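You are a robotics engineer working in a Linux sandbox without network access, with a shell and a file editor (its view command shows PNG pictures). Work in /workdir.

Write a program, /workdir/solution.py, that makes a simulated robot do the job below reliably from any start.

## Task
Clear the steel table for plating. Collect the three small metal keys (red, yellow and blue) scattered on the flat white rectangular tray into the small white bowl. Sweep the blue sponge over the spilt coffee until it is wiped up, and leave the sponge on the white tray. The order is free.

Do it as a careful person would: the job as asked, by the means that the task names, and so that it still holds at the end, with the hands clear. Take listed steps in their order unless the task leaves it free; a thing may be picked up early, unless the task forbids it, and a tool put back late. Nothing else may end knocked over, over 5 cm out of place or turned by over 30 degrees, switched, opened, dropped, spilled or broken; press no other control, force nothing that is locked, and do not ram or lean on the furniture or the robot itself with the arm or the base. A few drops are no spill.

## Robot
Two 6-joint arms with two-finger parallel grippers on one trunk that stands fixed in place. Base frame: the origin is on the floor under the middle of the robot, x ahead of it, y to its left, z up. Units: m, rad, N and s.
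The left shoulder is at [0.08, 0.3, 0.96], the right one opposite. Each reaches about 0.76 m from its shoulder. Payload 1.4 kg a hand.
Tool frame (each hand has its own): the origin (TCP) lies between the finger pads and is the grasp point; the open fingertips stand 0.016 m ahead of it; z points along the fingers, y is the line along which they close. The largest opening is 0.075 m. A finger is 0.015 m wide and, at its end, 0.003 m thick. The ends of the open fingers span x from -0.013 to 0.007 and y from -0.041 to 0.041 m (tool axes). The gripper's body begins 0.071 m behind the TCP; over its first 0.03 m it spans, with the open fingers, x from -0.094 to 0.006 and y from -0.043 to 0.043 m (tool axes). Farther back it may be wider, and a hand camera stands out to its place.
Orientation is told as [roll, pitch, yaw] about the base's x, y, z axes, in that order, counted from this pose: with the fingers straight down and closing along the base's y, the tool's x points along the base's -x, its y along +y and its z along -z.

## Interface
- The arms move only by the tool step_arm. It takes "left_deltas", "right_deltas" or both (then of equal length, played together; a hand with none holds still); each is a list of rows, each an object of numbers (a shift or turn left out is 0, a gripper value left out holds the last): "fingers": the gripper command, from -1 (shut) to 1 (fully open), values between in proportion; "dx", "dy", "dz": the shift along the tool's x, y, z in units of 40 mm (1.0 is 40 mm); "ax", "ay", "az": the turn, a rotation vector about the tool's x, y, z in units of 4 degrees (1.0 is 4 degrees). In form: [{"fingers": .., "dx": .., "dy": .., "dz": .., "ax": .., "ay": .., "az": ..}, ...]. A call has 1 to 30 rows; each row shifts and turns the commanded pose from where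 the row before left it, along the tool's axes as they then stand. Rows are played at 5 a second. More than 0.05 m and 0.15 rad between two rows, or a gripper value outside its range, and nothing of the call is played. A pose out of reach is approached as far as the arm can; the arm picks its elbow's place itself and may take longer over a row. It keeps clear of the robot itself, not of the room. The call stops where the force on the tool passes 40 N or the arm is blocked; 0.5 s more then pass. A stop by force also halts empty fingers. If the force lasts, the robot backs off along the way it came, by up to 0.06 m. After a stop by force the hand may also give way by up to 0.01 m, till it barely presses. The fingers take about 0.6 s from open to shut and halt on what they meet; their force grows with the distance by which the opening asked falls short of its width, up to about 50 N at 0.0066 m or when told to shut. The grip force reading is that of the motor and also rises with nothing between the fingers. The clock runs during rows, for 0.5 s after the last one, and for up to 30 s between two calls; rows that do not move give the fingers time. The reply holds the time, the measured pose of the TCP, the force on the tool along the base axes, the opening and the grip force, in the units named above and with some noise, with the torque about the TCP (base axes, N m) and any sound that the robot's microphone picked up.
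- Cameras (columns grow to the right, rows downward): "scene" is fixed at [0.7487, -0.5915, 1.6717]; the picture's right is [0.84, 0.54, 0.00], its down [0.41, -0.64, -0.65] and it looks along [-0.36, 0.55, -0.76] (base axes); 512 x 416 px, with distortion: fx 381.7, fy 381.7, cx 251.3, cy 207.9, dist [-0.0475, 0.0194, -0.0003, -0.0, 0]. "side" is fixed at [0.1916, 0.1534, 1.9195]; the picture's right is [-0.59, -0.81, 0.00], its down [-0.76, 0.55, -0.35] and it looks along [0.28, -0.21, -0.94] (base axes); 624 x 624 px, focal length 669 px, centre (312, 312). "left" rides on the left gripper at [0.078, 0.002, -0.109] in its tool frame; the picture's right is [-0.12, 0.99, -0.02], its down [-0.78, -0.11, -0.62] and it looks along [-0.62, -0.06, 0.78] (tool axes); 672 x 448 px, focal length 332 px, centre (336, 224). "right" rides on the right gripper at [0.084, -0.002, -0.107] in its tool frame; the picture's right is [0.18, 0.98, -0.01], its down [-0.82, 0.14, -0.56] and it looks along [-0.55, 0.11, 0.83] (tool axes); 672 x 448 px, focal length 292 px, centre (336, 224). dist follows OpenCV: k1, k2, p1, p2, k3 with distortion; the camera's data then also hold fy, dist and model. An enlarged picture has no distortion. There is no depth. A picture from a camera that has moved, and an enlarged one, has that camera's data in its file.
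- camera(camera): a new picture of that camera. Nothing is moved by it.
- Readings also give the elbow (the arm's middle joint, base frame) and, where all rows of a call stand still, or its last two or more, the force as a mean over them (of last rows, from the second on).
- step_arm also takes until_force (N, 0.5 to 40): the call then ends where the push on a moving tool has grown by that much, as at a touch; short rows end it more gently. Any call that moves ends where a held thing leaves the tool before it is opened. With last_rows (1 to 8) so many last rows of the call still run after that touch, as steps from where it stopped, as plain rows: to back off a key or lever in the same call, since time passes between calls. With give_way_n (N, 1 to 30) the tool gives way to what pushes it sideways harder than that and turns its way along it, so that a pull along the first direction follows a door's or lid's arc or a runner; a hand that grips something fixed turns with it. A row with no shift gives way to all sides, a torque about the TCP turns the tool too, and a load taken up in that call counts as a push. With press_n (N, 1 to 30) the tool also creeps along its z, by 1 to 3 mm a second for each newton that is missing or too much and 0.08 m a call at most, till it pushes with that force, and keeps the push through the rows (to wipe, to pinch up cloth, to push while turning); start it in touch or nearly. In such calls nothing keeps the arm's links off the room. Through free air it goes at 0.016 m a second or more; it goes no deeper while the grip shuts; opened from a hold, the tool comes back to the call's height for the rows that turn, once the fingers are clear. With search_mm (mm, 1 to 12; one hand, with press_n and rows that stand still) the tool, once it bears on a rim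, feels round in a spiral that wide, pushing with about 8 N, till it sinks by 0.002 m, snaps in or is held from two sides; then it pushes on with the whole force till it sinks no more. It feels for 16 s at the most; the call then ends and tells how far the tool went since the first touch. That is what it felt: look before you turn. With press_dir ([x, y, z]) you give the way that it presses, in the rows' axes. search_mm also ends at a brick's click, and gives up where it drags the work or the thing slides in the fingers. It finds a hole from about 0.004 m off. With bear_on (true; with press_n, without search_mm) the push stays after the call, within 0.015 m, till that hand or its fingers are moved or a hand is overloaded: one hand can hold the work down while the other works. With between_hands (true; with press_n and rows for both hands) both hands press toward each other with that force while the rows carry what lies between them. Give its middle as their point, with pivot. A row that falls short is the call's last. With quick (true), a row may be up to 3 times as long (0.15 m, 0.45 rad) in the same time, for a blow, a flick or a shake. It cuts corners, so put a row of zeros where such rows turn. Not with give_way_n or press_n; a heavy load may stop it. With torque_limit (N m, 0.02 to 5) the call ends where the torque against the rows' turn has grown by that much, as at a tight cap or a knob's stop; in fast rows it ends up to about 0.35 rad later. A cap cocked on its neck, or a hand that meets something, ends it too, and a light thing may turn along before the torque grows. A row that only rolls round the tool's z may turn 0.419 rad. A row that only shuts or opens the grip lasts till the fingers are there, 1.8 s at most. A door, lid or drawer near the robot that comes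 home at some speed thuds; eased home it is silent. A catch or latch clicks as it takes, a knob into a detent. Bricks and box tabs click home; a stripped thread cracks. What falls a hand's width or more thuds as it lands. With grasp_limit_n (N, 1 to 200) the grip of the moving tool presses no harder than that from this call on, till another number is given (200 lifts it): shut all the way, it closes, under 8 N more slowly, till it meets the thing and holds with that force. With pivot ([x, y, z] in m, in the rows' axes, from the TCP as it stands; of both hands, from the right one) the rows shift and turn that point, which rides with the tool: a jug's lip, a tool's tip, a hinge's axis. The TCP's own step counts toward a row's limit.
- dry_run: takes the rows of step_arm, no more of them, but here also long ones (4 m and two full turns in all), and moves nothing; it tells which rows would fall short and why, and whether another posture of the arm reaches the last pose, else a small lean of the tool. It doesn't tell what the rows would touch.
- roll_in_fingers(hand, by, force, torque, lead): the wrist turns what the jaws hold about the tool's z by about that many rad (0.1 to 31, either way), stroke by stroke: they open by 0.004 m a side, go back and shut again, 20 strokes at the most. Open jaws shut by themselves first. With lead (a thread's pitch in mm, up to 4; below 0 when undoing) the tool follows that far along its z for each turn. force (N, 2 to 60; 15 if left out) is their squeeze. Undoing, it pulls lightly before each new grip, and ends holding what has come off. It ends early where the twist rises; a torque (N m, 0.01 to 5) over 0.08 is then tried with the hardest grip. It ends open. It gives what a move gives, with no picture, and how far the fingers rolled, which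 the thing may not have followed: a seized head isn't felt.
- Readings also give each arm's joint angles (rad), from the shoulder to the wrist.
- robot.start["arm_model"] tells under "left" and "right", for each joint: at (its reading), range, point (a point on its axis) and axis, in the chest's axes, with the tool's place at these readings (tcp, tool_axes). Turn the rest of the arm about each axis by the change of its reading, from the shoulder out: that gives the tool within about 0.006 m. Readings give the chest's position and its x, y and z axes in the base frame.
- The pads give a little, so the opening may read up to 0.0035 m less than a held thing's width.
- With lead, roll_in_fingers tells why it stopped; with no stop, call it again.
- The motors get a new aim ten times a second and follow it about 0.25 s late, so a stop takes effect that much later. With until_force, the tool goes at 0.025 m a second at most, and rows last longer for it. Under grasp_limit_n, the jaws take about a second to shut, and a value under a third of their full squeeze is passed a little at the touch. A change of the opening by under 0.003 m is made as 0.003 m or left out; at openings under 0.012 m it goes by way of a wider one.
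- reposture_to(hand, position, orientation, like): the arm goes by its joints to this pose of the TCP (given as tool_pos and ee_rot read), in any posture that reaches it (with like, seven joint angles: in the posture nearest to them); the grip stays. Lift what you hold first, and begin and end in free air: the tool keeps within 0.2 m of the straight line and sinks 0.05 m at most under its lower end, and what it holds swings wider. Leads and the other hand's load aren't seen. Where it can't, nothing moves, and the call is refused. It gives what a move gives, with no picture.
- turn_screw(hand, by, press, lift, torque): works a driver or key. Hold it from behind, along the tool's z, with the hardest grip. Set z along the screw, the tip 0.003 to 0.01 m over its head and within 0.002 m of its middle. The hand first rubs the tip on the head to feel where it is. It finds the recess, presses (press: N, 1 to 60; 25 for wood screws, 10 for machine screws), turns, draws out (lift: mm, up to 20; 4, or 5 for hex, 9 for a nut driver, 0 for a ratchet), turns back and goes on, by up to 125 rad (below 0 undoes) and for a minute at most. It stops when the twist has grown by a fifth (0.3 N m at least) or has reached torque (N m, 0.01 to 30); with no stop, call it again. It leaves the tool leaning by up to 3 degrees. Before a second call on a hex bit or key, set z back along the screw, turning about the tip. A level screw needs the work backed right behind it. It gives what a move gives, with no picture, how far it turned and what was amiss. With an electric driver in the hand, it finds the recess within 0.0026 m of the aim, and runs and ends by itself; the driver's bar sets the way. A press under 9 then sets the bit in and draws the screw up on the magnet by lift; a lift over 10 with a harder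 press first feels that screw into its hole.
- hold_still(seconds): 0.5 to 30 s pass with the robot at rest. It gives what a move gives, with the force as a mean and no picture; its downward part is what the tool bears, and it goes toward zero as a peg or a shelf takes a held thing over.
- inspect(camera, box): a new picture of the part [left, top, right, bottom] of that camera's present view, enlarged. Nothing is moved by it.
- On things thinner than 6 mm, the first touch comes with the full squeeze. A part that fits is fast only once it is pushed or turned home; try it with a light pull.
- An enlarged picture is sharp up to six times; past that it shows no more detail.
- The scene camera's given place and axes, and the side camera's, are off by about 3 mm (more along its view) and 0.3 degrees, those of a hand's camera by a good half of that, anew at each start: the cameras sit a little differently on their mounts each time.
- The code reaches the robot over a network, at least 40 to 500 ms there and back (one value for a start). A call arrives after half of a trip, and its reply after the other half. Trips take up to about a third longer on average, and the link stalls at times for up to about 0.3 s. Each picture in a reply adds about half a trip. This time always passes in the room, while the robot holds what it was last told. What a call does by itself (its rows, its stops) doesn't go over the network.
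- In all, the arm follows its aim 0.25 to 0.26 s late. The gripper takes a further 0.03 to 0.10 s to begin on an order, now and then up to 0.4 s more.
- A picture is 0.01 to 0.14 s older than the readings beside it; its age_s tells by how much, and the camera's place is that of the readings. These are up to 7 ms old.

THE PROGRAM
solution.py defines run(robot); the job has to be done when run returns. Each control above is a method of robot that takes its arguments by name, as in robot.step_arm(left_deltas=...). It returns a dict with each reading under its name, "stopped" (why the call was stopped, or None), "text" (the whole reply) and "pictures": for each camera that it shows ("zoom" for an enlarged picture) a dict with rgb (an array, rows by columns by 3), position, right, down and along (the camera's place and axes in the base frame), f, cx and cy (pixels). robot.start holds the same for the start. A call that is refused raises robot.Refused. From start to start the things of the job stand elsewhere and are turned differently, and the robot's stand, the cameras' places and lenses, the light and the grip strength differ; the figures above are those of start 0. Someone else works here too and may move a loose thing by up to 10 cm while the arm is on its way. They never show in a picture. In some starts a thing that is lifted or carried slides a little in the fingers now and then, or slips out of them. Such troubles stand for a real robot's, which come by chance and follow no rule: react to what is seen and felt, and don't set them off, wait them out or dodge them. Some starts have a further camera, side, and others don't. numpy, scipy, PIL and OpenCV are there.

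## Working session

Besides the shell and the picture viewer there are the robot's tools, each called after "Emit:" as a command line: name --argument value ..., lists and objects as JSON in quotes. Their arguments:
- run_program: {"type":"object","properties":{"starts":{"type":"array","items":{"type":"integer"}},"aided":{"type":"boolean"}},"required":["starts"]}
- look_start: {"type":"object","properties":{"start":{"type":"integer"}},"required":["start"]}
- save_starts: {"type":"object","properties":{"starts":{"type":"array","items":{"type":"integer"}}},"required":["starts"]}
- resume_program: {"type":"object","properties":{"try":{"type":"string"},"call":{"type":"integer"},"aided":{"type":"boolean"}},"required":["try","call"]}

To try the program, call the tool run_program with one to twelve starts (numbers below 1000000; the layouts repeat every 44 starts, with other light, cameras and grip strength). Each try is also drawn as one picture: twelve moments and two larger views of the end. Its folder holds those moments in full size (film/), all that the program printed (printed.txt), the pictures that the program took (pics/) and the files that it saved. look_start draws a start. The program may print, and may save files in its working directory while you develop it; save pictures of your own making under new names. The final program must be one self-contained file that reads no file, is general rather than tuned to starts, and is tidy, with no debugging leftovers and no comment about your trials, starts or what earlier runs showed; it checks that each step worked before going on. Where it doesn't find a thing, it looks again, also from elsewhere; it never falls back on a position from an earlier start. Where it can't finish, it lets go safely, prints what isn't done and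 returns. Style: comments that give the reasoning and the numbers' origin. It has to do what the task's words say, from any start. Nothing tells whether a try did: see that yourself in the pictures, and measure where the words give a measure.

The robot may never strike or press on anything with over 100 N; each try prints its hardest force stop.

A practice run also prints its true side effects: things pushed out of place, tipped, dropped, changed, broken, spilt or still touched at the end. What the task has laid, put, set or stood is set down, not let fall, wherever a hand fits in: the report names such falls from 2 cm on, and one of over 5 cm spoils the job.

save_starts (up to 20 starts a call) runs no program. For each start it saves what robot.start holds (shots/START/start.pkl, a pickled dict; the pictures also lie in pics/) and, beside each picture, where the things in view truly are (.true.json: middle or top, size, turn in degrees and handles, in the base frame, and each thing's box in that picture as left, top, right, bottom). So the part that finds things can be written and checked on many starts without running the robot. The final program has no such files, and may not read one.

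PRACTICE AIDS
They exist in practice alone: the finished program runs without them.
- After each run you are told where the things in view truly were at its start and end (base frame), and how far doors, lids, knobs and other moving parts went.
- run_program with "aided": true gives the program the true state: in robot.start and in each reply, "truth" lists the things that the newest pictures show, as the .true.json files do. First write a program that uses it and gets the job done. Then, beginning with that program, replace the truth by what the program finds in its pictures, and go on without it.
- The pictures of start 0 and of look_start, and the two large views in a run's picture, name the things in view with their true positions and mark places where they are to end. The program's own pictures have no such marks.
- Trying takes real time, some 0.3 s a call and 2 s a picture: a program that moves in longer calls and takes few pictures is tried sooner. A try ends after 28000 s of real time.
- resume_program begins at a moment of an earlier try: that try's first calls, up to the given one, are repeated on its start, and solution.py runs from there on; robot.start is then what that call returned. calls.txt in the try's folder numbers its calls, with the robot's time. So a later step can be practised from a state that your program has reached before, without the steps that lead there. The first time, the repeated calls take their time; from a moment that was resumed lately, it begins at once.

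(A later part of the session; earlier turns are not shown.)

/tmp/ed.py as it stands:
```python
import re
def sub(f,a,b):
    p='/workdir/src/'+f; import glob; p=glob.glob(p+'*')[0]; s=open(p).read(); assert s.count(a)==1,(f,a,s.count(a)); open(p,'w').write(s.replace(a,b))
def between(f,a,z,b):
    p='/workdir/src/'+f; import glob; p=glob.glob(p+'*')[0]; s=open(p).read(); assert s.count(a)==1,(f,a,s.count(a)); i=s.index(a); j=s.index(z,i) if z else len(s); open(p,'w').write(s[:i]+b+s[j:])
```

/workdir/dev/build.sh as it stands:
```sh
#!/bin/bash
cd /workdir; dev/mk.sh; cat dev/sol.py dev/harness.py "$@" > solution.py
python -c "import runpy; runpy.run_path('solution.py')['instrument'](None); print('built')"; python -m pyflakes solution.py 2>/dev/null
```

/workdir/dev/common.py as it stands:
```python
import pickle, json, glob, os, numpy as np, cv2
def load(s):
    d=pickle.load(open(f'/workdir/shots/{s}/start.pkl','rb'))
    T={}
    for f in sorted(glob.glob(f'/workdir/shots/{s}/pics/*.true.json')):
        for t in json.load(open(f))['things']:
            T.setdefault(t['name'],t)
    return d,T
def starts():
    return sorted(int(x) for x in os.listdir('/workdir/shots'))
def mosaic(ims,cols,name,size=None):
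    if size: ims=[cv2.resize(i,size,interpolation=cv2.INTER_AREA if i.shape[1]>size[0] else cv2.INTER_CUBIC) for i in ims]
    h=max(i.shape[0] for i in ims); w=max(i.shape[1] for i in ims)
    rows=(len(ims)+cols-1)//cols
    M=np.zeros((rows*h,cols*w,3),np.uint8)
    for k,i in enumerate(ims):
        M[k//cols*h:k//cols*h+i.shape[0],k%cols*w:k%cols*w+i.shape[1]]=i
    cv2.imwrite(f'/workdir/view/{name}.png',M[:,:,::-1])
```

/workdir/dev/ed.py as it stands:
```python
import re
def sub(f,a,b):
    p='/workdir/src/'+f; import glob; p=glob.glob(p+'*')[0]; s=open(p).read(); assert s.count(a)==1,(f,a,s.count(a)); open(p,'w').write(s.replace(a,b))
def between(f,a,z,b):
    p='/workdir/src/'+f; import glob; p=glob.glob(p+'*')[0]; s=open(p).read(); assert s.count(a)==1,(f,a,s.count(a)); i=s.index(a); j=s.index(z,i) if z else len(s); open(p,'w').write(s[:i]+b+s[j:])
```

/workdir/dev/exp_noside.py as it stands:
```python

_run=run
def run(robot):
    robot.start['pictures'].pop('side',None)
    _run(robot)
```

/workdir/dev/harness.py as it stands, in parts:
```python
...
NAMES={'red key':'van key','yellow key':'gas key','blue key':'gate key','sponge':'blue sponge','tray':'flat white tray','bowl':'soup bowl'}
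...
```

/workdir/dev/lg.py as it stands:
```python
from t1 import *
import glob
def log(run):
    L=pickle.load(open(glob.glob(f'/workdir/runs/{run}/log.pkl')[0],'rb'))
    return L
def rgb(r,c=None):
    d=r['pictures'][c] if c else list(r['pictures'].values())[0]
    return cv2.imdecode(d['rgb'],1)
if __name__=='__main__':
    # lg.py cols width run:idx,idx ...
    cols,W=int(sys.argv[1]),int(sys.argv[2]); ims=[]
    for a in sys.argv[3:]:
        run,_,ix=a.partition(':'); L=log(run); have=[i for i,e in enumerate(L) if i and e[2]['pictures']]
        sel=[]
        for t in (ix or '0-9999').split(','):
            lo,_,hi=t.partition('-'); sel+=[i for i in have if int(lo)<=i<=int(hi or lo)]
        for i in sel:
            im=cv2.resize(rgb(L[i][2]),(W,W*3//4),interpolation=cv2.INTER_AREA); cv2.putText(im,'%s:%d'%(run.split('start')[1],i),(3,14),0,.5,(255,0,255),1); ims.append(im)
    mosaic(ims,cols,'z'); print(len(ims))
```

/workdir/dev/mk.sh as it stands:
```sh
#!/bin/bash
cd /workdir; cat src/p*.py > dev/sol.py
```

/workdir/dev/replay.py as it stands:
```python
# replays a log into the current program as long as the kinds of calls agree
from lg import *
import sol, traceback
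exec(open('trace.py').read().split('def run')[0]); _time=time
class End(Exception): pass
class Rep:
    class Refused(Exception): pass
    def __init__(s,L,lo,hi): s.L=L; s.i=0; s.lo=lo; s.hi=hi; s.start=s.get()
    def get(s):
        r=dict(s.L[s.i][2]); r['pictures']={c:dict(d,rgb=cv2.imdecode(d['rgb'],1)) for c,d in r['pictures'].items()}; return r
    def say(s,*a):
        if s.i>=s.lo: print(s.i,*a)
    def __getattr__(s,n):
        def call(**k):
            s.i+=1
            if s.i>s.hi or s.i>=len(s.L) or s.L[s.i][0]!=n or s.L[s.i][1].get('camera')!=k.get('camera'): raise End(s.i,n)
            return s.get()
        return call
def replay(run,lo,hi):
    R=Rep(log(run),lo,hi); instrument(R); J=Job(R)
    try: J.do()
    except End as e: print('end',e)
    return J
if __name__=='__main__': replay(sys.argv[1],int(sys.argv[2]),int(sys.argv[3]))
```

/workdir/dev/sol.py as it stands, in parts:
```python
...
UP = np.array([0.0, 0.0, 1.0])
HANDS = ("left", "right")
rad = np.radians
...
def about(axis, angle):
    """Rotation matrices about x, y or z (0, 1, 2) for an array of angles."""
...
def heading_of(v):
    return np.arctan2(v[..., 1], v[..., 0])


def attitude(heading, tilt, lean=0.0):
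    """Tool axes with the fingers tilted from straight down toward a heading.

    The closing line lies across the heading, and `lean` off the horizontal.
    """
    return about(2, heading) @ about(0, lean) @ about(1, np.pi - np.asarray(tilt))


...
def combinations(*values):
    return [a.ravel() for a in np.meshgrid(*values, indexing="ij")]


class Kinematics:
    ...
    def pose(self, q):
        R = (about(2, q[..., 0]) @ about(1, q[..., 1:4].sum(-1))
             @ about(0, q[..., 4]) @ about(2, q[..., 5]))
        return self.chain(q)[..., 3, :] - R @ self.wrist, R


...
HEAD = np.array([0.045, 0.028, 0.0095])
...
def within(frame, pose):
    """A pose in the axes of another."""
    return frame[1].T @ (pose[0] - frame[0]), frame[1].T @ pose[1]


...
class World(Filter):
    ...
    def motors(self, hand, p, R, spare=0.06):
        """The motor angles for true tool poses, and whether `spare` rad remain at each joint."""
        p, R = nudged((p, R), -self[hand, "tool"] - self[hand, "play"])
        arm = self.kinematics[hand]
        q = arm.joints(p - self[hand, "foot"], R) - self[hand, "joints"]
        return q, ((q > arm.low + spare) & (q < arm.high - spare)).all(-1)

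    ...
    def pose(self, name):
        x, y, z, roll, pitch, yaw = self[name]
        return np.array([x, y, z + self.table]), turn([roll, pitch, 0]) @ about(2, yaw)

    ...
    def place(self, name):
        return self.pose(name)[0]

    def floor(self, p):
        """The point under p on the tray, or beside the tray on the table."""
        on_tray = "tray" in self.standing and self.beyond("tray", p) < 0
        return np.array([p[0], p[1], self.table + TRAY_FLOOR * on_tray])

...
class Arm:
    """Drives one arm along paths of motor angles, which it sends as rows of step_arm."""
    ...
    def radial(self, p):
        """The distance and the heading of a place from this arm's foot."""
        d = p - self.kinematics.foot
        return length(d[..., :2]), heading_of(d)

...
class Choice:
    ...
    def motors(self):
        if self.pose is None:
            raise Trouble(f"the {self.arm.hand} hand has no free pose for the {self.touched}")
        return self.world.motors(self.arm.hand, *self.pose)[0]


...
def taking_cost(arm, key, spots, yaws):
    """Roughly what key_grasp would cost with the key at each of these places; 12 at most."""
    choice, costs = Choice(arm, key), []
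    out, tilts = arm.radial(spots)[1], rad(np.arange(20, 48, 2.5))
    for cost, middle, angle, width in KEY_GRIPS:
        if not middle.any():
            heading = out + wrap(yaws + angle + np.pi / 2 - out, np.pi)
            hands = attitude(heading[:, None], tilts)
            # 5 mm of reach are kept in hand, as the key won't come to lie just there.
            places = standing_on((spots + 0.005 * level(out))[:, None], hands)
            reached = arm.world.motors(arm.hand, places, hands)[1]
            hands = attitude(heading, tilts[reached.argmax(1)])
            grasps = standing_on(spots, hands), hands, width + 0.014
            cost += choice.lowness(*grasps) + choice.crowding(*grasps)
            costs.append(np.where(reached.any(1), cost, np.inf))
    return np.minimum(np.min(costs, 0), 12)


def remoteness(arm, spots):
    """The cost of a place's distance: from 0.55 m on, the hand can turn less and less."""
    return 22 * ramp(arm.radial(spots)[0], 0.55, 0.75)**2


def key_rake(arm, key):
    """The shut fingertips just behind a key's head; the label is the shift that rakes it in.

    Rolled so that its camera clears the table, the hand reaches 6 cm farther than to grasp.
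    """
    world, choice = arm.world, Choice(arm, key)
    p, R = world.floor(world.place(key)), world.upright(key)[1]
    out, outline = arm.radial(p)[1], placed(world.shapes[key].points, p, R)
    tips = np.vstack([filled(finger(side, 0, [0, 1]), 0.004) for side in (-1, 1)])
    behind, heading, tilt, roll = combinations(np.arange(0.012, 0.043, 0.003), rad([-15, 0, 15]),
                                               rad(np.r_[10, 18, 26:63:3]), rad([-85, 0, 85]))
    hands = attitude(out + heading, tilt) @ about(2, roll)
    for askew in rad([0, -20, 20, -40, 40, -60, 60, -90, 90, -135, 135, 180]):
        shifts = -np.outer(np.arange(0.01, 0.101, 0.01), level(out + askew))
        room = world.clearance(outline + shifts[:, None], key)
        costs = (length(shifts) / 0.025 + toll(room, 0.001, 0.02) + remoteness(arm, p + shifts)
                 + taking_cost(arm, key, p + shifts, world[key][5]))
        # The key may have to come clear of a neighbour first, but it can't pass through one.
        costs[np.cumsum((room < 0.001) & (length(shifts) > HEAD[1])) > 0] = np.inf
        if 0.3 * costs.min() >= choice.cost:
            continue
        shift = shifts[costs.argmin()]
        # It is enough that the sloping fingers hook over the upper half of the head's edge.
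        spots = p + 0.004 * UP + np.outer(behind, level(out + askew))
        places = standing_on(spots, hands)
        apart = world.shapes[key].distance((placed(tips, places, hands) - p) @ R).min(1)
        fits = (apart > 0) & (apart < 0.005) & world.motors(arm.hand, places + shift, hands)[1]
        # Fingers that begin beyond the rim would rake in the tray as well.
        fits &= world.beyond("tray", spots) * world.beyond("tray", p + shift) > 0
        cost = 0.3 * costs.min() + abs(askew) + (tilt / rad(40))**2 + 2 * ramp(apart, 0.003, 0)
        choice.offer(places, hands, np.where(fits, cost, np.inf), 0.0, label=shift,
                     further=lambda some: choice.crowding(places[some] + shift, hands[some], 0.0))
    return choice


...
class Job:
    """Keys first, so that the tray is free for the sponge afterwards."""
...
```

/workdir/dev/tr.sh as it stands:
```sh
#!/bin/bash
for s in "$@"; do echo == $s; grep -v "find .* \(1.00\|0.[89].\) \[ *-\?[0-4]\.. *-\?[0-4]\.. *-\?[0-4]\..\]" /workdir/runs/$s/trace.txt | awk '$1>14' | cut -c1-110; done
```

View /workdir/view/z.png

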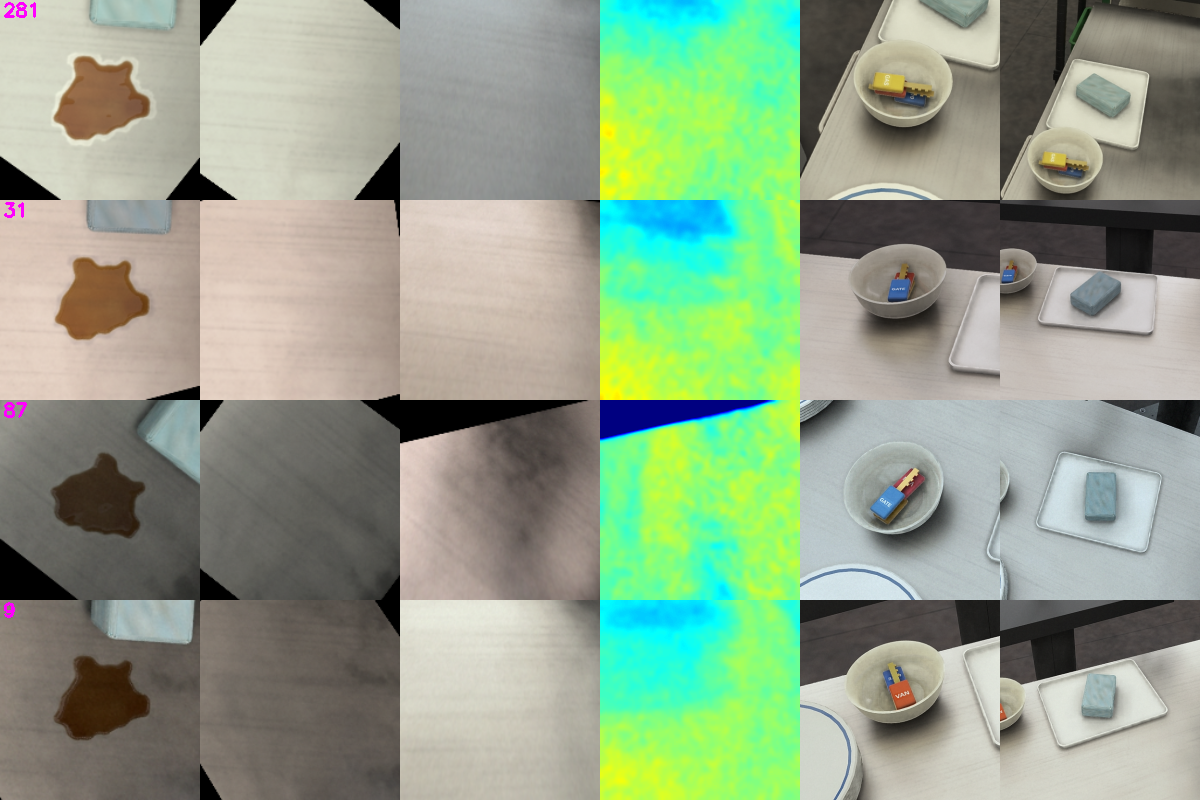

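```bash
cd /workdir && rm -rf /tmp/src_v7; cp -r src /tmp/src_v7; dev/build.sh dev/trace.py dev/exp_noside.py
```

```text
built
```

Emit:
run_program --starts '[43,339,175,263,290]' --aided true

```text
start 43: the program ran to its end; ended at 392 s after 198 calls; force stops 0; side effects: none; picture: runs/031_start43/film.png
truly, at the start (base frame, m): van key middle [0.632, 0.061, 0.894], turned 12.0 degrees; soup bowl middle [0.736, -0.116, 0.914], turned 121.0 degrees; gas key middle [0.561, 0.08, 0.894], turned 35.0 degrees; gate key middle [0.577, 0.167, 0.894], turned -148.0 degrees; blue sponge middle [0.439, 0.388, 0.903]; flat white tray middle [0.614, 0.136, 0.891], turned 17.0 degrees; plating table left drawer middle [0.556, -0.132, 0.747], slid to 0.0 (shut 0.0, open 0.4); dinner plate middle [0.655, -0.429, 0.894], turned -27.0 degrees; dinner plate middle [0.655, -0.429, 0.901], turned -27.0 degrees; dinner plate middle [0.655, -0.429, 0.907], turned -27.0 degrees; dinner plate middle [0.655, -0.429, 0.914], turned -27.0 degrees; dinner plate middle [0.655, -0.429, 0.92], turned -27.0 degrees; dinner plate middle [0.655, -0.429, 0.927], turned -27.0 degrees
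truly, at the end (base frame, m): van key middle [0.739, -0.114, 0.919], turned -19.0 degrees; soup bowl middle [0.736, -0.116, 0.914], turned 121.0 degrees; gas key middle [0.732, -0.11, 0.901], turned 30.0 degrees; gate key middle [0.743, -0.129, 0.908], turned -81.0 degrees; blue sponge middle [0.609, 0.179, 0.907]; flat white tray middle [0.624, 0.141, 0.891], turned 19.0 degrees; dinner plate middle [0.655, -0.429, 0.927], turned -27.0 degrees; dinner plate middle [0.655, -0.429, 0.92], turned -27.0 degrees; dinner plate middle [0.655, -0.429, 0.914], turned -27.0 degrees; dinner plate middle [0.655, -0.429, 0.907], turned -27.0 degrees; dinner plate middle [0.655, -0.429, 0.901], turned -27.0 degrees; dinner plate middle [0.655, -0.429, 0.894], turned -27.0 degrees; plating table left drawer middle [0.556, -0.132, 0.747], slid to 0.0 (shut 0.0, open 0.4)
truly, parts that move: plating table left drawer slides from 0 (shut) to 400 (open) mm: 0 at the start, 0 to 0 on the way, 0 at the end
red key has slipped out. Done.

start 339: the program ran to its end; ended at 322 s after 150 calls; force stops 0; side effects: none; picture: runs/031_start339/film.png
truly, at the start (base frame, m): van key middle [0.571, -0.087, 0.883], turned -7.0 degrees; soup bowl middle [0.556, -0.252, 0.903], turned 49.0 degrees; gas key middle [0.525, -0.077, 0.883], turned -3.0 degrees; gate key middle [0.553, 0.015, 0.883], turned -165.0 degrees; blue sponge middle [0.609, 0.324, 0.892]; flat white tray middle [0.584, -0.02, 0.881], turned -2.0 degrees; plating table left drawer middle [0.639, -0.208, 0.736], slid to 0.0 (shut 0.0, open 0.4); dinner plate middle [0.635, -0.544, 0.89], turned -110.0 degrees; dinner plate middle [0.635, -0.544, 0.883], turned -110.0 degrees; dinner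 plate middle [0.635, -0.544, 0.896], turned -110.0 degrees; dinner plate middle [0.635, -0.544, 0.903], turned -110.0 degrees; dinner plate middle [0.635, -0.544, 0.909], turned -110.0 degrees; dinner plate middle [0.635, -0.544, 0.916], turned -110.0 degrees
truly, at the end (base frame, m): van key middle [0.558, -0.249, 0.899], turned -88.0 degrees; soup bowl middle [0.556, -0.252, 0.903], turned 49.0 degrees; gas key middle [0.562, -0.256, 0.892], turned -92.0 degrees; gate key middle [0.555, -0.246, 0.914], turned 146.0 degrees; blue sponge middle [0.584, -0.023, 0.896]; flat white tray middle [0.587, -0.021, 0.881], turned -2.0 degrees; dinner plate middle [0.635, -0.544, 0.916], turned -110.0 degrees; dinner plate middle [0.635, -0.544, 0.909], turned -110.0 degrees; dinner plate middle [0.635, -0.544, 0.903], turned -110.0 degrees; dinner plate middle [0.635, -0.544, 0.896], turned -110.0 degrees; dinner plate middle [0.635, -0.544, 0.89], turned -110.0 degrees; dinner plate middle [0.635, -0.544, 0.883], turned -110.0 degrees; plating table left drawer middle [0.639, -0.208, 0.736], slid to 0.0 (shut 0.0, open 0.4)
truly, parts that move: plating table left drawer slides from 0 (shut) to 400 (open) mm: 0 at the start, 0 to 0 on the way, 0 at the end
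Done.

start 175: the program ran to its end; ended at 559 s after 262 calls; force stops 0; side effects: none; picture: runs/031_start175/film.png
truly, at the start (base frame, m): van key middle [0.694, -0.033, 0.892], turned 12.0 degrees; soup bowl middle [0.797, -0.209, 0.912], turned 121.0 degrees; gas key middle [0.623, -0.013, 0.892], turned 35.0 degrees; gate key middle [0.639, 0.074, 0.892], turned -148.0 degrees; blue sponge middle [0.501, 0.295, 0.901]; flat white tray middle [0.675, 0.043, 0.889], turned 17.0 degrees; plating table left drawer middle [0.617, -0.225, 0.745], slid to 0.0 (shut 0.0, open 0.4); dinner plate middle [0.717, -0.522, 0.892], turned -27.0 degrees; dinner plate middle [0.717, -0.522, 0.899], turned -27.0 degrees; dinner plate middle [0.717, -0.522, 0.905], turned -27.0 degrees; dinner plate middle [0.717, -0.522, 0.912], turned -27.0 degrees; dinner plate middle [0.717, -0.522, 0.918], turned -27.0 degrees; dinner plate middle [0.717, -0.522, 0.925], turned -27.0 degrees; onion middle [0.34, 0.583, 0.548], turned -127.0 degrees
truly, at the end (base frame, m): van key middle [0.789, -0.207, 0.918], turned -7.0 degrees; soup bowl middle [0.796, -0.209, 0.912], turned 122.0 degrees; gas key middle [0.801, -0.2, 0.9], turned -3.0 degrees; gate key middle [0.804, -0.198, 0.91], turned -121.0 degrees; blue sponge middle [0.662, 0.077, 0.905]; flat white tray middle [0.678, 0.04, 0.889], turned 17.0 degrees; plating table left drawer middle [0.617, -0.225, 0.745], slid to 0.0 (shut 0.0, open 0.4)
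truly, parts that move: plating table left drawer slides from 0 (shut) to 400 (open) mm: 0 at the start, 0 to 0 on the way, 0 at the end
Done.

start 263: the program ran to its end; ended at 435 s after 195 calls; force stops 0; side effects: none; picture: runs/031_start263/film.png
truly, at the start (base frame, m): van key middle [0.694, -0.033, 0.893], turned 12.0 degrees; soup bowl middle [0.797, -0.209, 0.913], turned 121.0 degrees; gas key middle [0.623, -0.013, 0.893], turned 35.0 degrees; gate key middle [0.639, 0.074, 0.893], turned -148.0 degrees; blue sponge middle [0.501, 0.295, 0.902]; flat white tray middle [0.675, 0.043, 0.89], turned 17.0 degrees; spoon middle [0.56, -0.226, 0.715], turned -85.0 degrees; plating table left drawer middle [0.59, -0.228, 0.746], slid to 0.0274 (shut 0.0, open 0.4); dinner plate middle [0.717, -0.522, 0.893], turned -27.0 degrees; dinner plate middle [0.717, -0.522, 0.9], turned -27.0 degrees; dinner plate middle [0.717, -0.522, 0.906], turned -27.0 degrees; dinner plate middle [0.717, -0.522, 0.913], turned -27.0 degrees; dinner plate middle [0.717, -0.522, 0.919], turned -27.0 degrees; dinner plate middle [0.717, -0.522, 0.925], turned -27.0 degrees; onion middle [0.34, 0.583, 0.549], turned -127.0 degrees
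truly, at the end (base frame, m): van key middle [0.645, -0.045, 0.893], turned 18.0 degrees; soup bowl middle [0.798, -0.21, 0.913], turned 119.0 degrees; gas key middle [0.796, -0.202, 0.901], turned 17.0 degrees; gate key middle [0.807, -0.221, 0.907], turned -77.0 degrees; blue sponge middle [0.665, 0.083, 0.906]; flat white tray middle [0.685, 0.048, 0.89], turned 18.0 degrees; spoon middle [0.56, -0.226, 0.715], turned -85.0 degrees; plating table left drawer middle [0.59, -0.228, 0.746], slid to 0.0274 (shut 0.0, open 0.4)
truly, parts that move: plating table left drawer slides from 0 (shut) to 400 (open) mm: 27.4 at the start, 27.4 to 27.4 on the way, 27.4 at the end
Not done: the red key is not in the bowl.

start 290: the program ran to its end; ended at 571 s after 209 calls; force stops 0; side effects: none; picture: runs/031_start290/film.png
truly, at the start (base frame, m): van key middle [0.686, 0.059, 0.879], turned -120.0 degrees; soup bowl middle [0.775, -0.274, 0.899], turned -107.0 degrees; gas key middle [0.635, -0.015, 0.879], turned 141.0 degrees; gate key middle [0.646, -0.068, 0.879], turned 130.0 degrees; blue sponge middle [0.531, 0.275, 0.888]; flat white tray middle [0.681, 0.004, 0.877], turned -13.0 degrees; plating table left drawer middle [0.539, -0.257, 0.732], slid to 0.0 (shut 0.0, open 0.4); dinner plate middle [0.495, -0.517, 0.886], turned -117.0 degrees; dinner plate middle [0.495, -0.517, 0.892], turned -117.0 degrees; dinner plate middle [0.495, -0.517, 0.879], turned -117.0 degrees; dinner plate middle [0.495, -0.517, 0.899], turned -117.0 degrees; dinner plate middle [0.495, -0.517, 0.905], turned -117.0 degrees; dinner plate middle [0.495, -0.517, 0.912], turned -117.0 degrees
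truly, at the end (base frame, m): van key middle [0.776, -0.267, 0.91], turned -142.0 degrees; soup bowl middle [0.775, -0.274, 0.899], turned -107.0 degrees; gas key middle [0.775, -0.272, 0.895], turned 90.0 degrees; gate key middle [0.768, -0.274, 0.887], turned 94.0 degrees; blue sponge middle [0.705, 0.063, 0.892]; flat white tray middle [0.696, 0.008, 0.877], turned -11.0 degrees; dinner plate middle [0.495, -0.517, 0.912], turned -117.0 degrees; dinner plate middle [0.495, -0.517, 0.905], turned -117.0 degrees; dinner plate middle [0.495, -0.517, 0.899], turned -117.0 degrees; dinner plate middle [0.495, -0.517, 0.892], turned -117.0 degrees; dinner plate middle [0.495, -0.517, 0.886], turned -117.0 degrees; dinner plate middle [0.495, -0.517, 0.879], turned -117.0 degrees; plating table left drawer middle [0.539, -0.257, 0.732], slid to 0.0 (shut 0.0, open 0.4)
truly, parts that move: plating table left drawer slides from 0 (shut) to 400 (open) mm: 0 at the start, 0 to 0 on the way, 0 at the end
Done.
```

```bash
cd /workdir/dev && ./tr.sh 031_start263 | sed -n '/rake_key/,$p' | grep -v "set_gap\|settled" | head -70; cat ../runs/031_start263/printed.txt
```

```text
51 rake_key cpu 54
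54    find left tray 0.99 [-7.2  9.4  0.1]
54    put tray [668.6  49.6 883.0] MOVED 12
56    find left blue key 1.00 [-3.6 -5.8  0.9]
56    find left red key 0.61 [1.1 0.1 0.0]
56    find left tray -- 
59 approach left blue key cost 3.1 [-0.0  0.0 -0.0] 0.0
60   touch 0.9 l r 0.648 tilt 41 lag [-0.4 -0.1  3.9] low 8.1 gap 0.0 F 43
65    find scene blue key 1.00 [-13.1   7.9  -0.1]
65    put blue key [609.2  48.4 888.1] MOVED 15
68    find right blue key 0.95 [-14.8   1.5  -0.5]
68    put blue key [594.3  50.0 887.2] MOVED 15
68    find right red key 0.87 [-15.5   5.4  -0.6]
68    put red key [676.2 -41.9 887.3] MOVED 16
68    find right tray 1.00 [-13.1   3.3  -1.6]
68    put tray [658.4  52.6 881.4] MOVED 13
70    find right blue key 0.92 [ 7.0 -2.6  1.0]
72 approach right blue key cost 2.7 ('blue key', 6) 0.052
73   touch -2.1 r r 0.633 tilt 42 lag [-1.3  0.1  0.9] low 4.0 gap 52.0 F 0
75 put_in_bowl cpu 63
81    put blue key [ 761.7 -211.6  940.3] 
83   in_bowl blue key right False
84   in_bowl blue key scene True
84 rake_key cpu 68
86    find scene red key 0.97 [12.6 -0.8  0.0]
86    put red key [695.7 -44.9 886.8] MOVED 13
87    find right tray 1.00 [ 8.1 -0.6 -0.8]
87    find right bowl 0.84 [-10.8   1.8  -0.4]
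89    find right tray 0.78 [ 5.6 -1.1  0.0]
89    find right bowl -- 
91 approach right red key cost 7.3 [-0.1 -0.0 -0.0] 0.0
92   touch -1.5 r r 0.702 tilt 47 lag [ 1.7 -0.0  1.5] low 6.9 gap 0.0 F 42
97    find scene red key 1.00 [-45.3 -10.7  -0.1]
97    put red key [650.0 -55.6 888.4] MOVED 47
97 rake_key cpu 75
104 approach right red key cost 7.4 [-0.0 -0.0 -0.0] 0.0
105   touch 0.2 r r 0.652 tilt 41 lag [-1.3  2.3  3.2] low 8.3 gap 0.0 F 43
110    find scene red key 0.96 [-17.2  -8.0  -0.1]
110    put red key [631.7 -63.4 889.6] MOVED 19
110 rake_key cpu 81
118 approach right red key cost 14.1 [ 0.0  0.0 -0.0] 0.0
119   touch -5.5 r r 0.596 tilt 26 lag [-0.0  2.8 -2.5] low 2.6 gap 0.0 F 43
123    put tray [675.9  52.7 886.5] MOVED 5
124    find scene red key 0.97 [11.4  3.6 -0.1]
124    put red key [642.9 -59.2 890.5] MOVED 12
131 coffee [612.0 294.5 886.2] 64.88
138 approach left sponge cost 1.1 None 0.075
144 scrub cpu 84
165 set_on_tray cpu 85
169   touch 1.2 l r 0.634 tilt 46 lag [0.5 0.4 4.2] low 4.8 gap 41.0 F 10
170    put sponge [654.4  88.2 885.3] 
172    find left sponge 1.00 [ 5.5  0.5 -0.3]
172    put sponge [659.9  88.8 888.8] 
178 coffee_left 0.0
178 review cpu 86
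178 locate_keys cpu 86
181   in_bowl red key scene False
182    put red key [644.5 -58.7 888.8] 
183    put red key [644.6 -58.9 888.7] 
183 hunt red key True
183   in_bowl yellow key scene False
184    put yellow key [ 793.7 -213.3  884.8] 
185    find scene yellow key 0.79 [-2.9 -0.7  1.1]
185    put yellow key [ 790.8 -214.0  885.9] 
185 hunt yellow key True
185   in_bowl blue key scene True
187 review cpu 92
187 locate_keys cpu 92
189   in_bowl red key scene False
190    put red key [644.7 -60.2 888.8] 
Not done: the red key is not in the bowl. 
```

```bash
cd /workdir/dev && export PYTHONPATH=.:$PYTHONPATH; cat > t23.py <<'EOF'
import replay as rp
from replay import *
run=sys.argv[1]; L=log(run); 
if 'noside' in sys.argv: L[0][2]['pictures'].pop('side')
rp.log=lambda r:L
br=sol.bowl_release; kg=sol.key_grasp; wc=Job.ways_to_carry; on=[0]
def b(arm,key,grip,gap,pile):
    c=br(arm,key,grip,gap,pile)
    if on[0]: print('   release',arm.hand,key,'%.1f'%c.cost,'bowl r %.3f'%arm.radial(arm.world.place('bowl'))[0],'rem %.1f'%remoteness(arm,arm.world.place('bowl')))
    return c
def k(arm,key,*a):
    c=kg(arm,key,*a)
    if on[0]: print('  grasp',arm.hand,key,'%.1f'%c.cost,c.label)
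    return c
def w(J,arm,key):
    on[0]=1; r=list(wc(J,arm,key)); on[0]=0; print(J.eyes.robot.i,arm.hand,key,[round(c,1) for c,_ in r])
    import copy; pickle.dump(J.world,open('/tmp/w_%d.pkl'%J.eyes.robot.i,'wb')); return r
sol.bowl_release=b; sol.key_grasp=k; Job.ways_to_carry=w
J=replay(run,999,int(sys.argv[2])); w=J.world
for h in HANDS: print(h,np.degrees(w[h,'joints']),w[h,'foot']*1e3,w[h,'tool'][:3]*1e3)
print(w.place('bowl')*1e3)
EOF
python t23.py 031_start263 125 noside
```

```text
Traceback (most recent call last):
  File "/workdir/dev/t23.py", line 4, in <module>
    if 'noside' in sys.argv: L[0][2]['pictures'].pop('side')
                             ~~~~~~~~~~~~~~~~~~~~~~~^^^^^^^^
KeyError: 'side'
```

```bash
cd /workdir/dev && export PYTHONPATH=.:$PYTHONPATH; python t23.py 031_start263 125 2>&1 | tail -52
```

```text
30 right red key []
  grasp right blue key inf None
30 right blue key []
  grasp left red key inf None
  grasp left red key inf None
51 left red key []
  grasp left blue key 1.2 ('blue key', 3)
   release left blue key inf bowl r 0.892 rem 22.0
  grasp left blue key 1.2 ('blue key', 3)
   release right blue key 26.8 bowl r 0.739 rem 19.7
51 left blue key [np.float64(inf), np.float64(29.6)]
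  grasp right red key inf None
51 right red key []
  grasp right blue key inf None
51 right blue key []
  grasp left red key inf None
  grasp left red key inf None
65 left red key []
  grasp left blue key 0.7 ('blue key', 0)
   release left blue key inf bowl r 0.891 rem 22.0
  grasp left blue key 0.7 ('blue key', 0)
   release right blue key 27.2 bowl r 0.739 rem 19.7
65 left blue key [np.float64(inf), np.float64(29.4)]
  grasp right red key inf None
65 right red key []
  grasp right blue key 3.7 ('blue key', 6)
   release right blue key 26.6 bowl r 0.739 rem 19.7
65 right blue key [np.float64(6.5)]
  grasp left red key inf None
  grasp left red key inf None
84 left red key []
  grasp right red key inf None
84 right red key []
  grasp left red key inf None
  grasp left red key inf None
97 left red key []
  grasp right red key inf None
97 right red key []
  grasp left red key inf None
  grasp left red key inf None
110 left red key []
  grasp right red key inf None
110 right red key []
  grasp left red key inf None
  grasp left red key inf None
124 left red key []
  grasp right red key inf None
124 right red key []
end (126, 'inspect')
left [-0.3  0.1  0.3  1.6 -0.0  1.9] [-1.8  7.4  2.3] [ 1.4 -0.7  0.6]
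right [ 0.7  0.8 -0.4  4.4 -1.1  2.7] [ 6.1 -1.6 -3.6] [ 0.5 -0.9 -4.8]
[ 792.2 -206.0  886.9]
```

```bash
cd /workdir/dev && export PYTHONPATH=.:$PYTHONPATH; cat exp_rake.py | head -40; cat > t24.py <<'EOF'
from t1 import *
for i in sys.argv[1:]:
    w=pickle.load(open('/tmp/w_%s.pkl'%i,'rb')); key='red key'
    p,R=within(w.pose('tray'),w.pose(key)); print(i,'in tray',p*1e3,np.degrees(heading_of(R[:,0])),'abs',w.place(key)*1e3,np.degrees(w[key][5]),'table',w.table)
    for h in HANDS:
        arm=Arm(None,w,h); c=key_rake(arm,key)
        print('  ',h,'r %.3f'%arm.radial(w.place(key))[0],'rake %.1f'%c.cost,c.label*1e3 if c.pose else '', taking_cost(arm,key,(w.floor(w.place(key))+c.label)[None],w[key][5]) if c.pose else '')
EOF
python t24.py 84 97 110 124; python lg.py 3 500 031_start263:86,89,97,110,117,124
```

```text
_do=Job.do
def do(self):
    R=self.eyes.robot; w=self.world; self.survey(); out=[]
    tp=lambda n:true(R.T,n)[0].copy()
    for k in range(2):
        opts=[(a.radial(w.place(key))[0],key,a.hand) for key in KEYS if key in w.standing and key not in self.raked for a in self.arms.values() if key_rake(a,key).pose]
        if not opts: break
        r,key,h=max(opts); k0,t0,y0=tp(key),tp('tray'),true(R.T,key)[1]; a=self.arms[h]; c=key_rake(a,key)
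        self.attempt(lambda:self.rake_key(a,key)); d=tp(key)-k0
        out.append('r%.3f want %.0f got %.0f side %.0f turn %.0f tray %.0f'%(r,1e3*length(c.label),1e3*d@unit(c.label),1e3*np.cross(unit(c.label),d)[2],np.degrees(wrap(true(R.T,key)[1]-y0)),1e3*length(tp('tray')-t0)))
    print(*out,sep=' | '); _do(self)
Job.do=do
84 in tray [ -6.7 -96.7   4.0] 84.67279095030855 abs [683.2 -44.1 886.8] 101.4174937051032 table 0.8828123754233784
   left r 0.712 rake 14.8 [-8.6 -5.2 -0.0] [12.0]
   right r 0.674 rake 6.8 [-60.0  -2.4  -0.0] [4.0]
97 in tray [-51.7 -95.0   4.6] 87.23068671331478 abs [650.4 -55.9 889.0] 104.06168508609716 table 0.8849892140240424
   left r 0.690 rake 12.6 [ 9.7  2.4 -0.0] [12.0]
   right r 0.639 rake 7.5 [-18.5  -7.6  -0.0] [12.0]
110 in tray [-71.0 -97.0   4.4] 85.4378186073095 abs [632.0 -63.6 889.9] 102.34890129649935 table 0.8858804028886302
   left r 0.678 rake inf  
   right r 0.619 rake 13.8 [ 9.2  3.8 -0.0] [12.0]
124 in tray [-66.4 -96.1   4.0] 89.88306253410308 abs [643.1 -59.3 890.7] 108.0812712162891 table 0.8866846353452299
   left r 0.685 rake 12.4 [-8.8 -4.7 -0.0] [12.0]
   right r 0.631 rake 7.4 [-9.2 -3.8 -0.0] [12.0]
5
```

View /workdir/view/z.png

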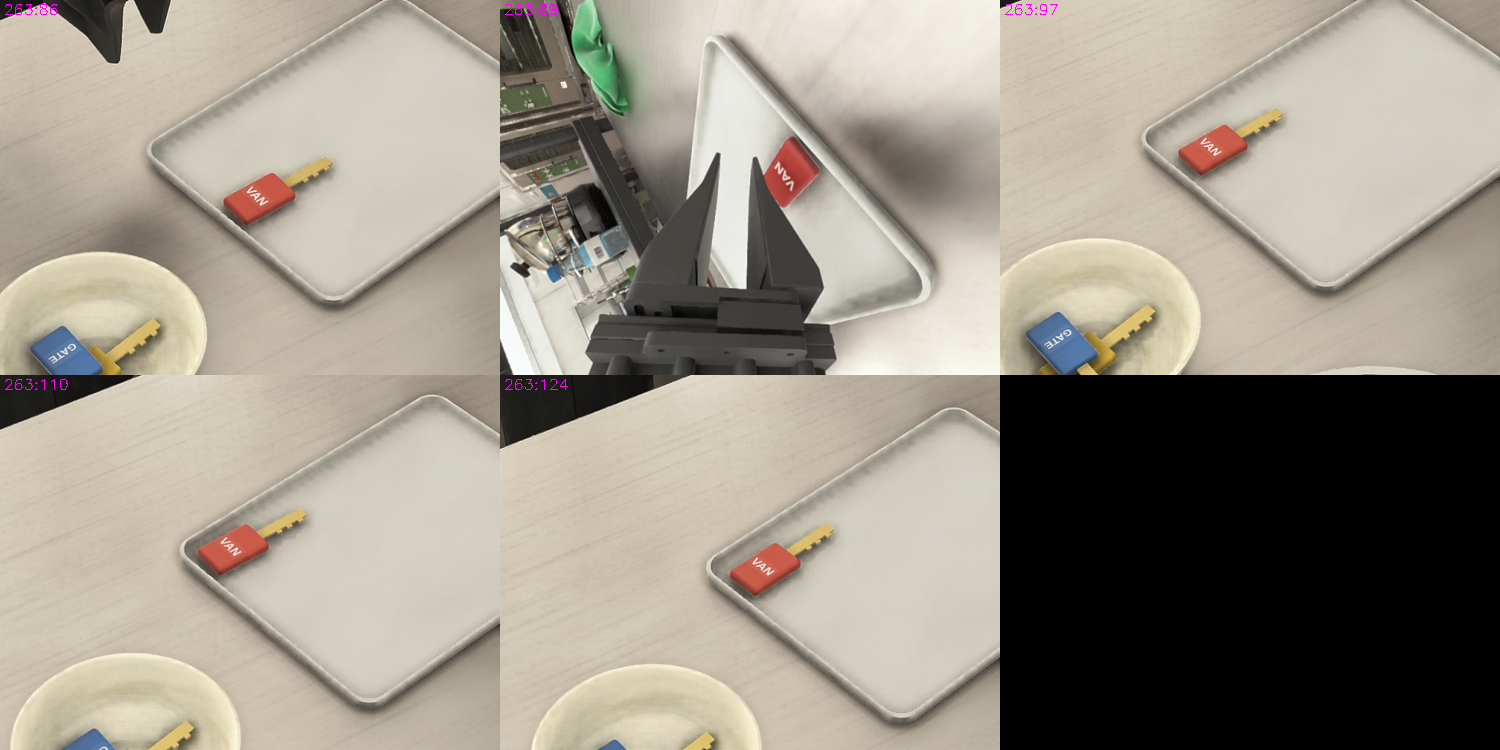

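```bash
cd /workdir/dev && export PYTHONPATH=.:$PYTHONPATH; python - <<'EOF'
from ed import *
sub('p6','''    behind, heading, tilt, roll = combinations(np.arange(0.012, 0.043, 0.003), rad([-15, 0, 15]),
                                               rad(np.r_[10, 18, 26:63:3]), rad([-85, 0, 85]))
    hands = attitude(out + heading, tilt) @ about(2, roll)
''','''    behind, heading, tilt, roll = combinations(np.r_[0, 0.012:0.043:0.003], rad([-15, 0, 15]),
                                               rad(np.r_[10, 18, 26:63:3]), rad([-85, 0, 85]))
    hands = attitude(out + heading, tilt) @ about(2, roll)
    # It is enough that the sloping fingers hook over the upper half of the head's edge.
    # Where they have no room for that, they stand on the head and drag it by friction.
    on_top = behind == 0
    rises = np.outer(np.where(on_top, HEAD[2], 0.004), UP)
''')
sub('p6','''        # It is enough that the sloping fingers hook over the upper half of the head's edge.
        spots = p + 0.004 * UP + np.outer''','''        spots = p + rises + np.outer''')
sub('p6','''        fits = (apart > 0) & (apart < 0.005) & world.motors(arm.hand, places + shift, hands)[1]
''','''        fits = on_top | (apart > 0) & (apart < 0.005)
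        fits &= world.motors(arm.hand, places + shift, hands)[1]
''')
EOF
./mk.sh; python t24.py 84 97 110 124
cat > exp_resume.py <<'EOF'

_run2=run
def run(robot):
    robot.start['pictures']={c:robot.camera(camera=c)['pictures'][c] for c in ('scene','side','left','right')}
    _run2(robot)
EOF
cd ..; dev/build.sh dev/trace.py dev/exp_noside.py dev/exp_resume.py; sed -n 94,99p runs/031_start263/calls.txt
```

```text
84 in tray [ -6.7 -96.7   4.0] 84.67279095030855 abs [683.2 -44.1 886.8] 101.4174937051032 table 0.8828123754233784
   left r 0.712 rake 8.8 [-65.7  75.4  -0.0] [2.0]
   right r 0.674 rake 6.8 [-60.0  -2.4  -0.0] [4.0]
97 in tray [-51.7 -95.0   4.6] 87.23068671331478 abs [650.4 -55.9 889.0] 104.06168508609716 table 0.8849892140240424
   left r 0.690 rake 7.7 [-32.4  94.6  -0.0] [1.5]
   right r 0.639 rake 7.4 [-15.9  12.2  -0.0] [4.5]
110 in tray [-71.0 -97.0   4.4] 85.4378186073095 abs [632.0 -63.6 889.9] 102.34890129649935 table 0.8858804028886302
   left r 0.678 rake 8.6 [ 3.8 89.9 -0.0] [2.6]
   right r 0.619 rake 8.3 [ 7.7 18.5 -0.0] [3.5]
124 in tray [-66.4 -96.1   4.0] 89.88306253410308 abs [643.1 -59.3 890.7] 108.0812712162891 table 0.8866846353452299
   left r 0.685 rake 9.3 [  2.9 100.0  -0.0] [3.7]
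   right r 0.631 rake 7.4 [-9.2 -3.8 -0.0] [12.0]
built
94 221.6 s step_arm
95 228.4 s step_arm
96 228.7 s inspect
97 229.1 s inspect
98 237.7 s step_arm
99 238.0 s inspect
```

```bash
cd /workdir/dev && export PYTHONPATH=.:$PYTHONPATH; python - <<'EOF'
from ed import *
sub('p6','these places; 12 at most.','these places; 20 at most.')
sub('p6','np.min(costs, 0), 12)','np.min(costs, 0), 20)')
EOF
cd ..; dev/build.sh dev/trace.py dev/exp_noside.py dev/exp_resume.py
```

```text
built
```

Emit:
resume_program --try "031_start263" --call 110 --aided true

```text
start 263: the program ran to its end; ended at 579 s after 154 calls; force stops 0; side effects: none; picture: runs/032_start263/film.png
truly, at the start (base frame, m): van key middle [0.694, -0.033, 0.893], turned 12.0 degrees; soup bowl middle [0.797, -0.209, 0.913], turned 121.0 degrees; gas key middle [0.623, -0.013, 0.893], turned 35.0 degrees; gate key middle [0.639, 0.074, 0.893], turned -148.0 degrees; blue sponge middle [0.501, 0.295, 0.902]; flat white tray middle [0.675, 0.043, 0.89], turned 17.0 degrees; spoon middle [0.56, -0.226, 0.715], turned -85.0 degrees; plating table left drawer middle [0.59, -0.228, 0.746], slid to 0.0274 (shut 0.0, open 0.4); dinner plate middle [0.717, -0.522, 0.893], turned -27.0 degrees; dinner plate middle [0.717, -0.522, 0.9], turned -27.0 degrees; dinner plate middle [0.717, -0.522, 0.906], turned -27.0 degrees; dinner plate middle [0.717, -0.522, 0.913], turned -27.0 degrees; dinner plate middle [0.717, -0.522, 0.919], turned -27.0 degrees; dinner plate middle [0.717, -0.522, 0.925], turned -27.0 degrees; onion middle [0.34, 0.583, 0.549], turned -127.0 degrees
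truly, at the end (base frame, m): van key middle [0.768, -0.212, 0.918], turned 12.0 degrees; soup bowl middle [0.795, -0.212, 0.913], turned 123.0 degrees; gas key middle [0.793, -0.205, 0.901], turned 21.0 degrees; gate key middle [0.807, -0.224, 0.91], turned -74.0 degrees; blue sponge middle [0.666, 0.088, 0.906]; flat white tray middle [0.684, 0.052, 0.89], turned 16.0 degrees; spoon middle [0.56, -0.226, 0.715], turned -85.0 degrees; plating table left drawer middle [0.59, -0.228, 0.746], slid to 0.0274 (shut 0.0, open 0.4)
truly, parts that move: plating table left drawer slides from 0 (shut) to 400 (open) mm: 27.4 at the start, 27.4 to 27.4 on the way, 27.4 at the end
Done.
```

```bash
cd /workdir/dev && export PYTHONPATH=.:$PYTHONPATH; ./tr.sh 032_start263 | sed -n '/rake_key/,/coffee/p' | grep -v "set_gap" | head -50; cat > t25.py <<'EOF'
from lg import *
L=log(sys.argv[1]); last={}
for i,(n,k,r) in enumerate(L):
    for t in r.get('truth',[]):
        if t['name'] in [NAMES[a] for a in sys.argv[2:]]:
            v=np.r_[np.array(t['centre'])*1e3,t.get('yaw',0)]
            if t['name'] not in last or abs(v-last[t['name']]).max()>2: print(i,t['name'],v); last[t['name']]=v
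EOF
python t25.py 032_start263 'red key' tray | head -20
```

```text
50 rake_key cpu 65
53    find left red key 0.93 [  7.8 -17.1  10.2]
55    find left red key 0.84 [2.8 7.7 1.5]
55    find left tray -- 
57   settled l r 0.674 tilt 47 lag [-0.5  0.9 -1.4] low 30.2 gap 0.0 F 44
57 approach left red key cost 8.9 [ 0.0  0.1 -0.0] 0.0
59   touch 3.6 l r 0.680 tilt 49 lag [ 4.1 -2.0 12.0] low 17.5 gap 0.0 F 42
63    find scene tray 1.00 [0.4 5.7 0.6]
63    put tray [679.3  53.9 881.4] MOVED 6
64    find scene red key 1.00 [-0.2 11.4 -0.3]
64    put red key [638.7 -53.4 885.7] MOVED 11
67    find right red key 0.96 [15.8  6.2 19.0]
74   settled r r 0.626 tilt 41 lag [ -4.1  -1.4 -10.6] low 11.1 gap 53.0 F 0
74 approach right red key cost 9.5 ('red key', 20) 0.053
75   touch -0.3 r r 0.632 tilt 43 lag [0.8 2.6 2.7] low 3.8 gap 53.0 F 0
77 put_in_bowl cpu 78
79    find right bowl 0.98 [12.1 -3.4  1.9]
82   settled r r 0.715 tilt 64 lag [-2.0 -0.3 -6.1] low 2.7 gap 43.6 F 56
83    put red key [ 775.1 -227.5  924.7] 
85    find right bowl 0.73 [18.2  8.0 -0.9]
85   in_bowl red key right False
86   in_bowl red key scene True
94 coffee [611.6 295.9 885.7] 62.76
0 van key [636.0 -48.0 893.0  12.0]
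0 flat white tray [681.0  46.0 890.0  17.0]
60 van key [636.0 -37.0 893.0  13.0]
60 flat white tray [681.0  51.0 890.0  16.0]
76 van key [639.0 -36.0 893.0  13.0]
77 van key [632.0 -40.0 913.0  12.0]
78 van key [ 760.0 -213.0 1015.0    7.0]
80 van key [ 769.0 -213.0 1022.0    7.0]
81 van key [ 766.0 -214.0  941.0    7.0]
82 van key [ 767.0 -210.0  928.0    8.0]
83 van key [ 768.0 -212.0  918.0   12.0]
134 flat white tray [684.0  52.0 890.0  16.0]
```

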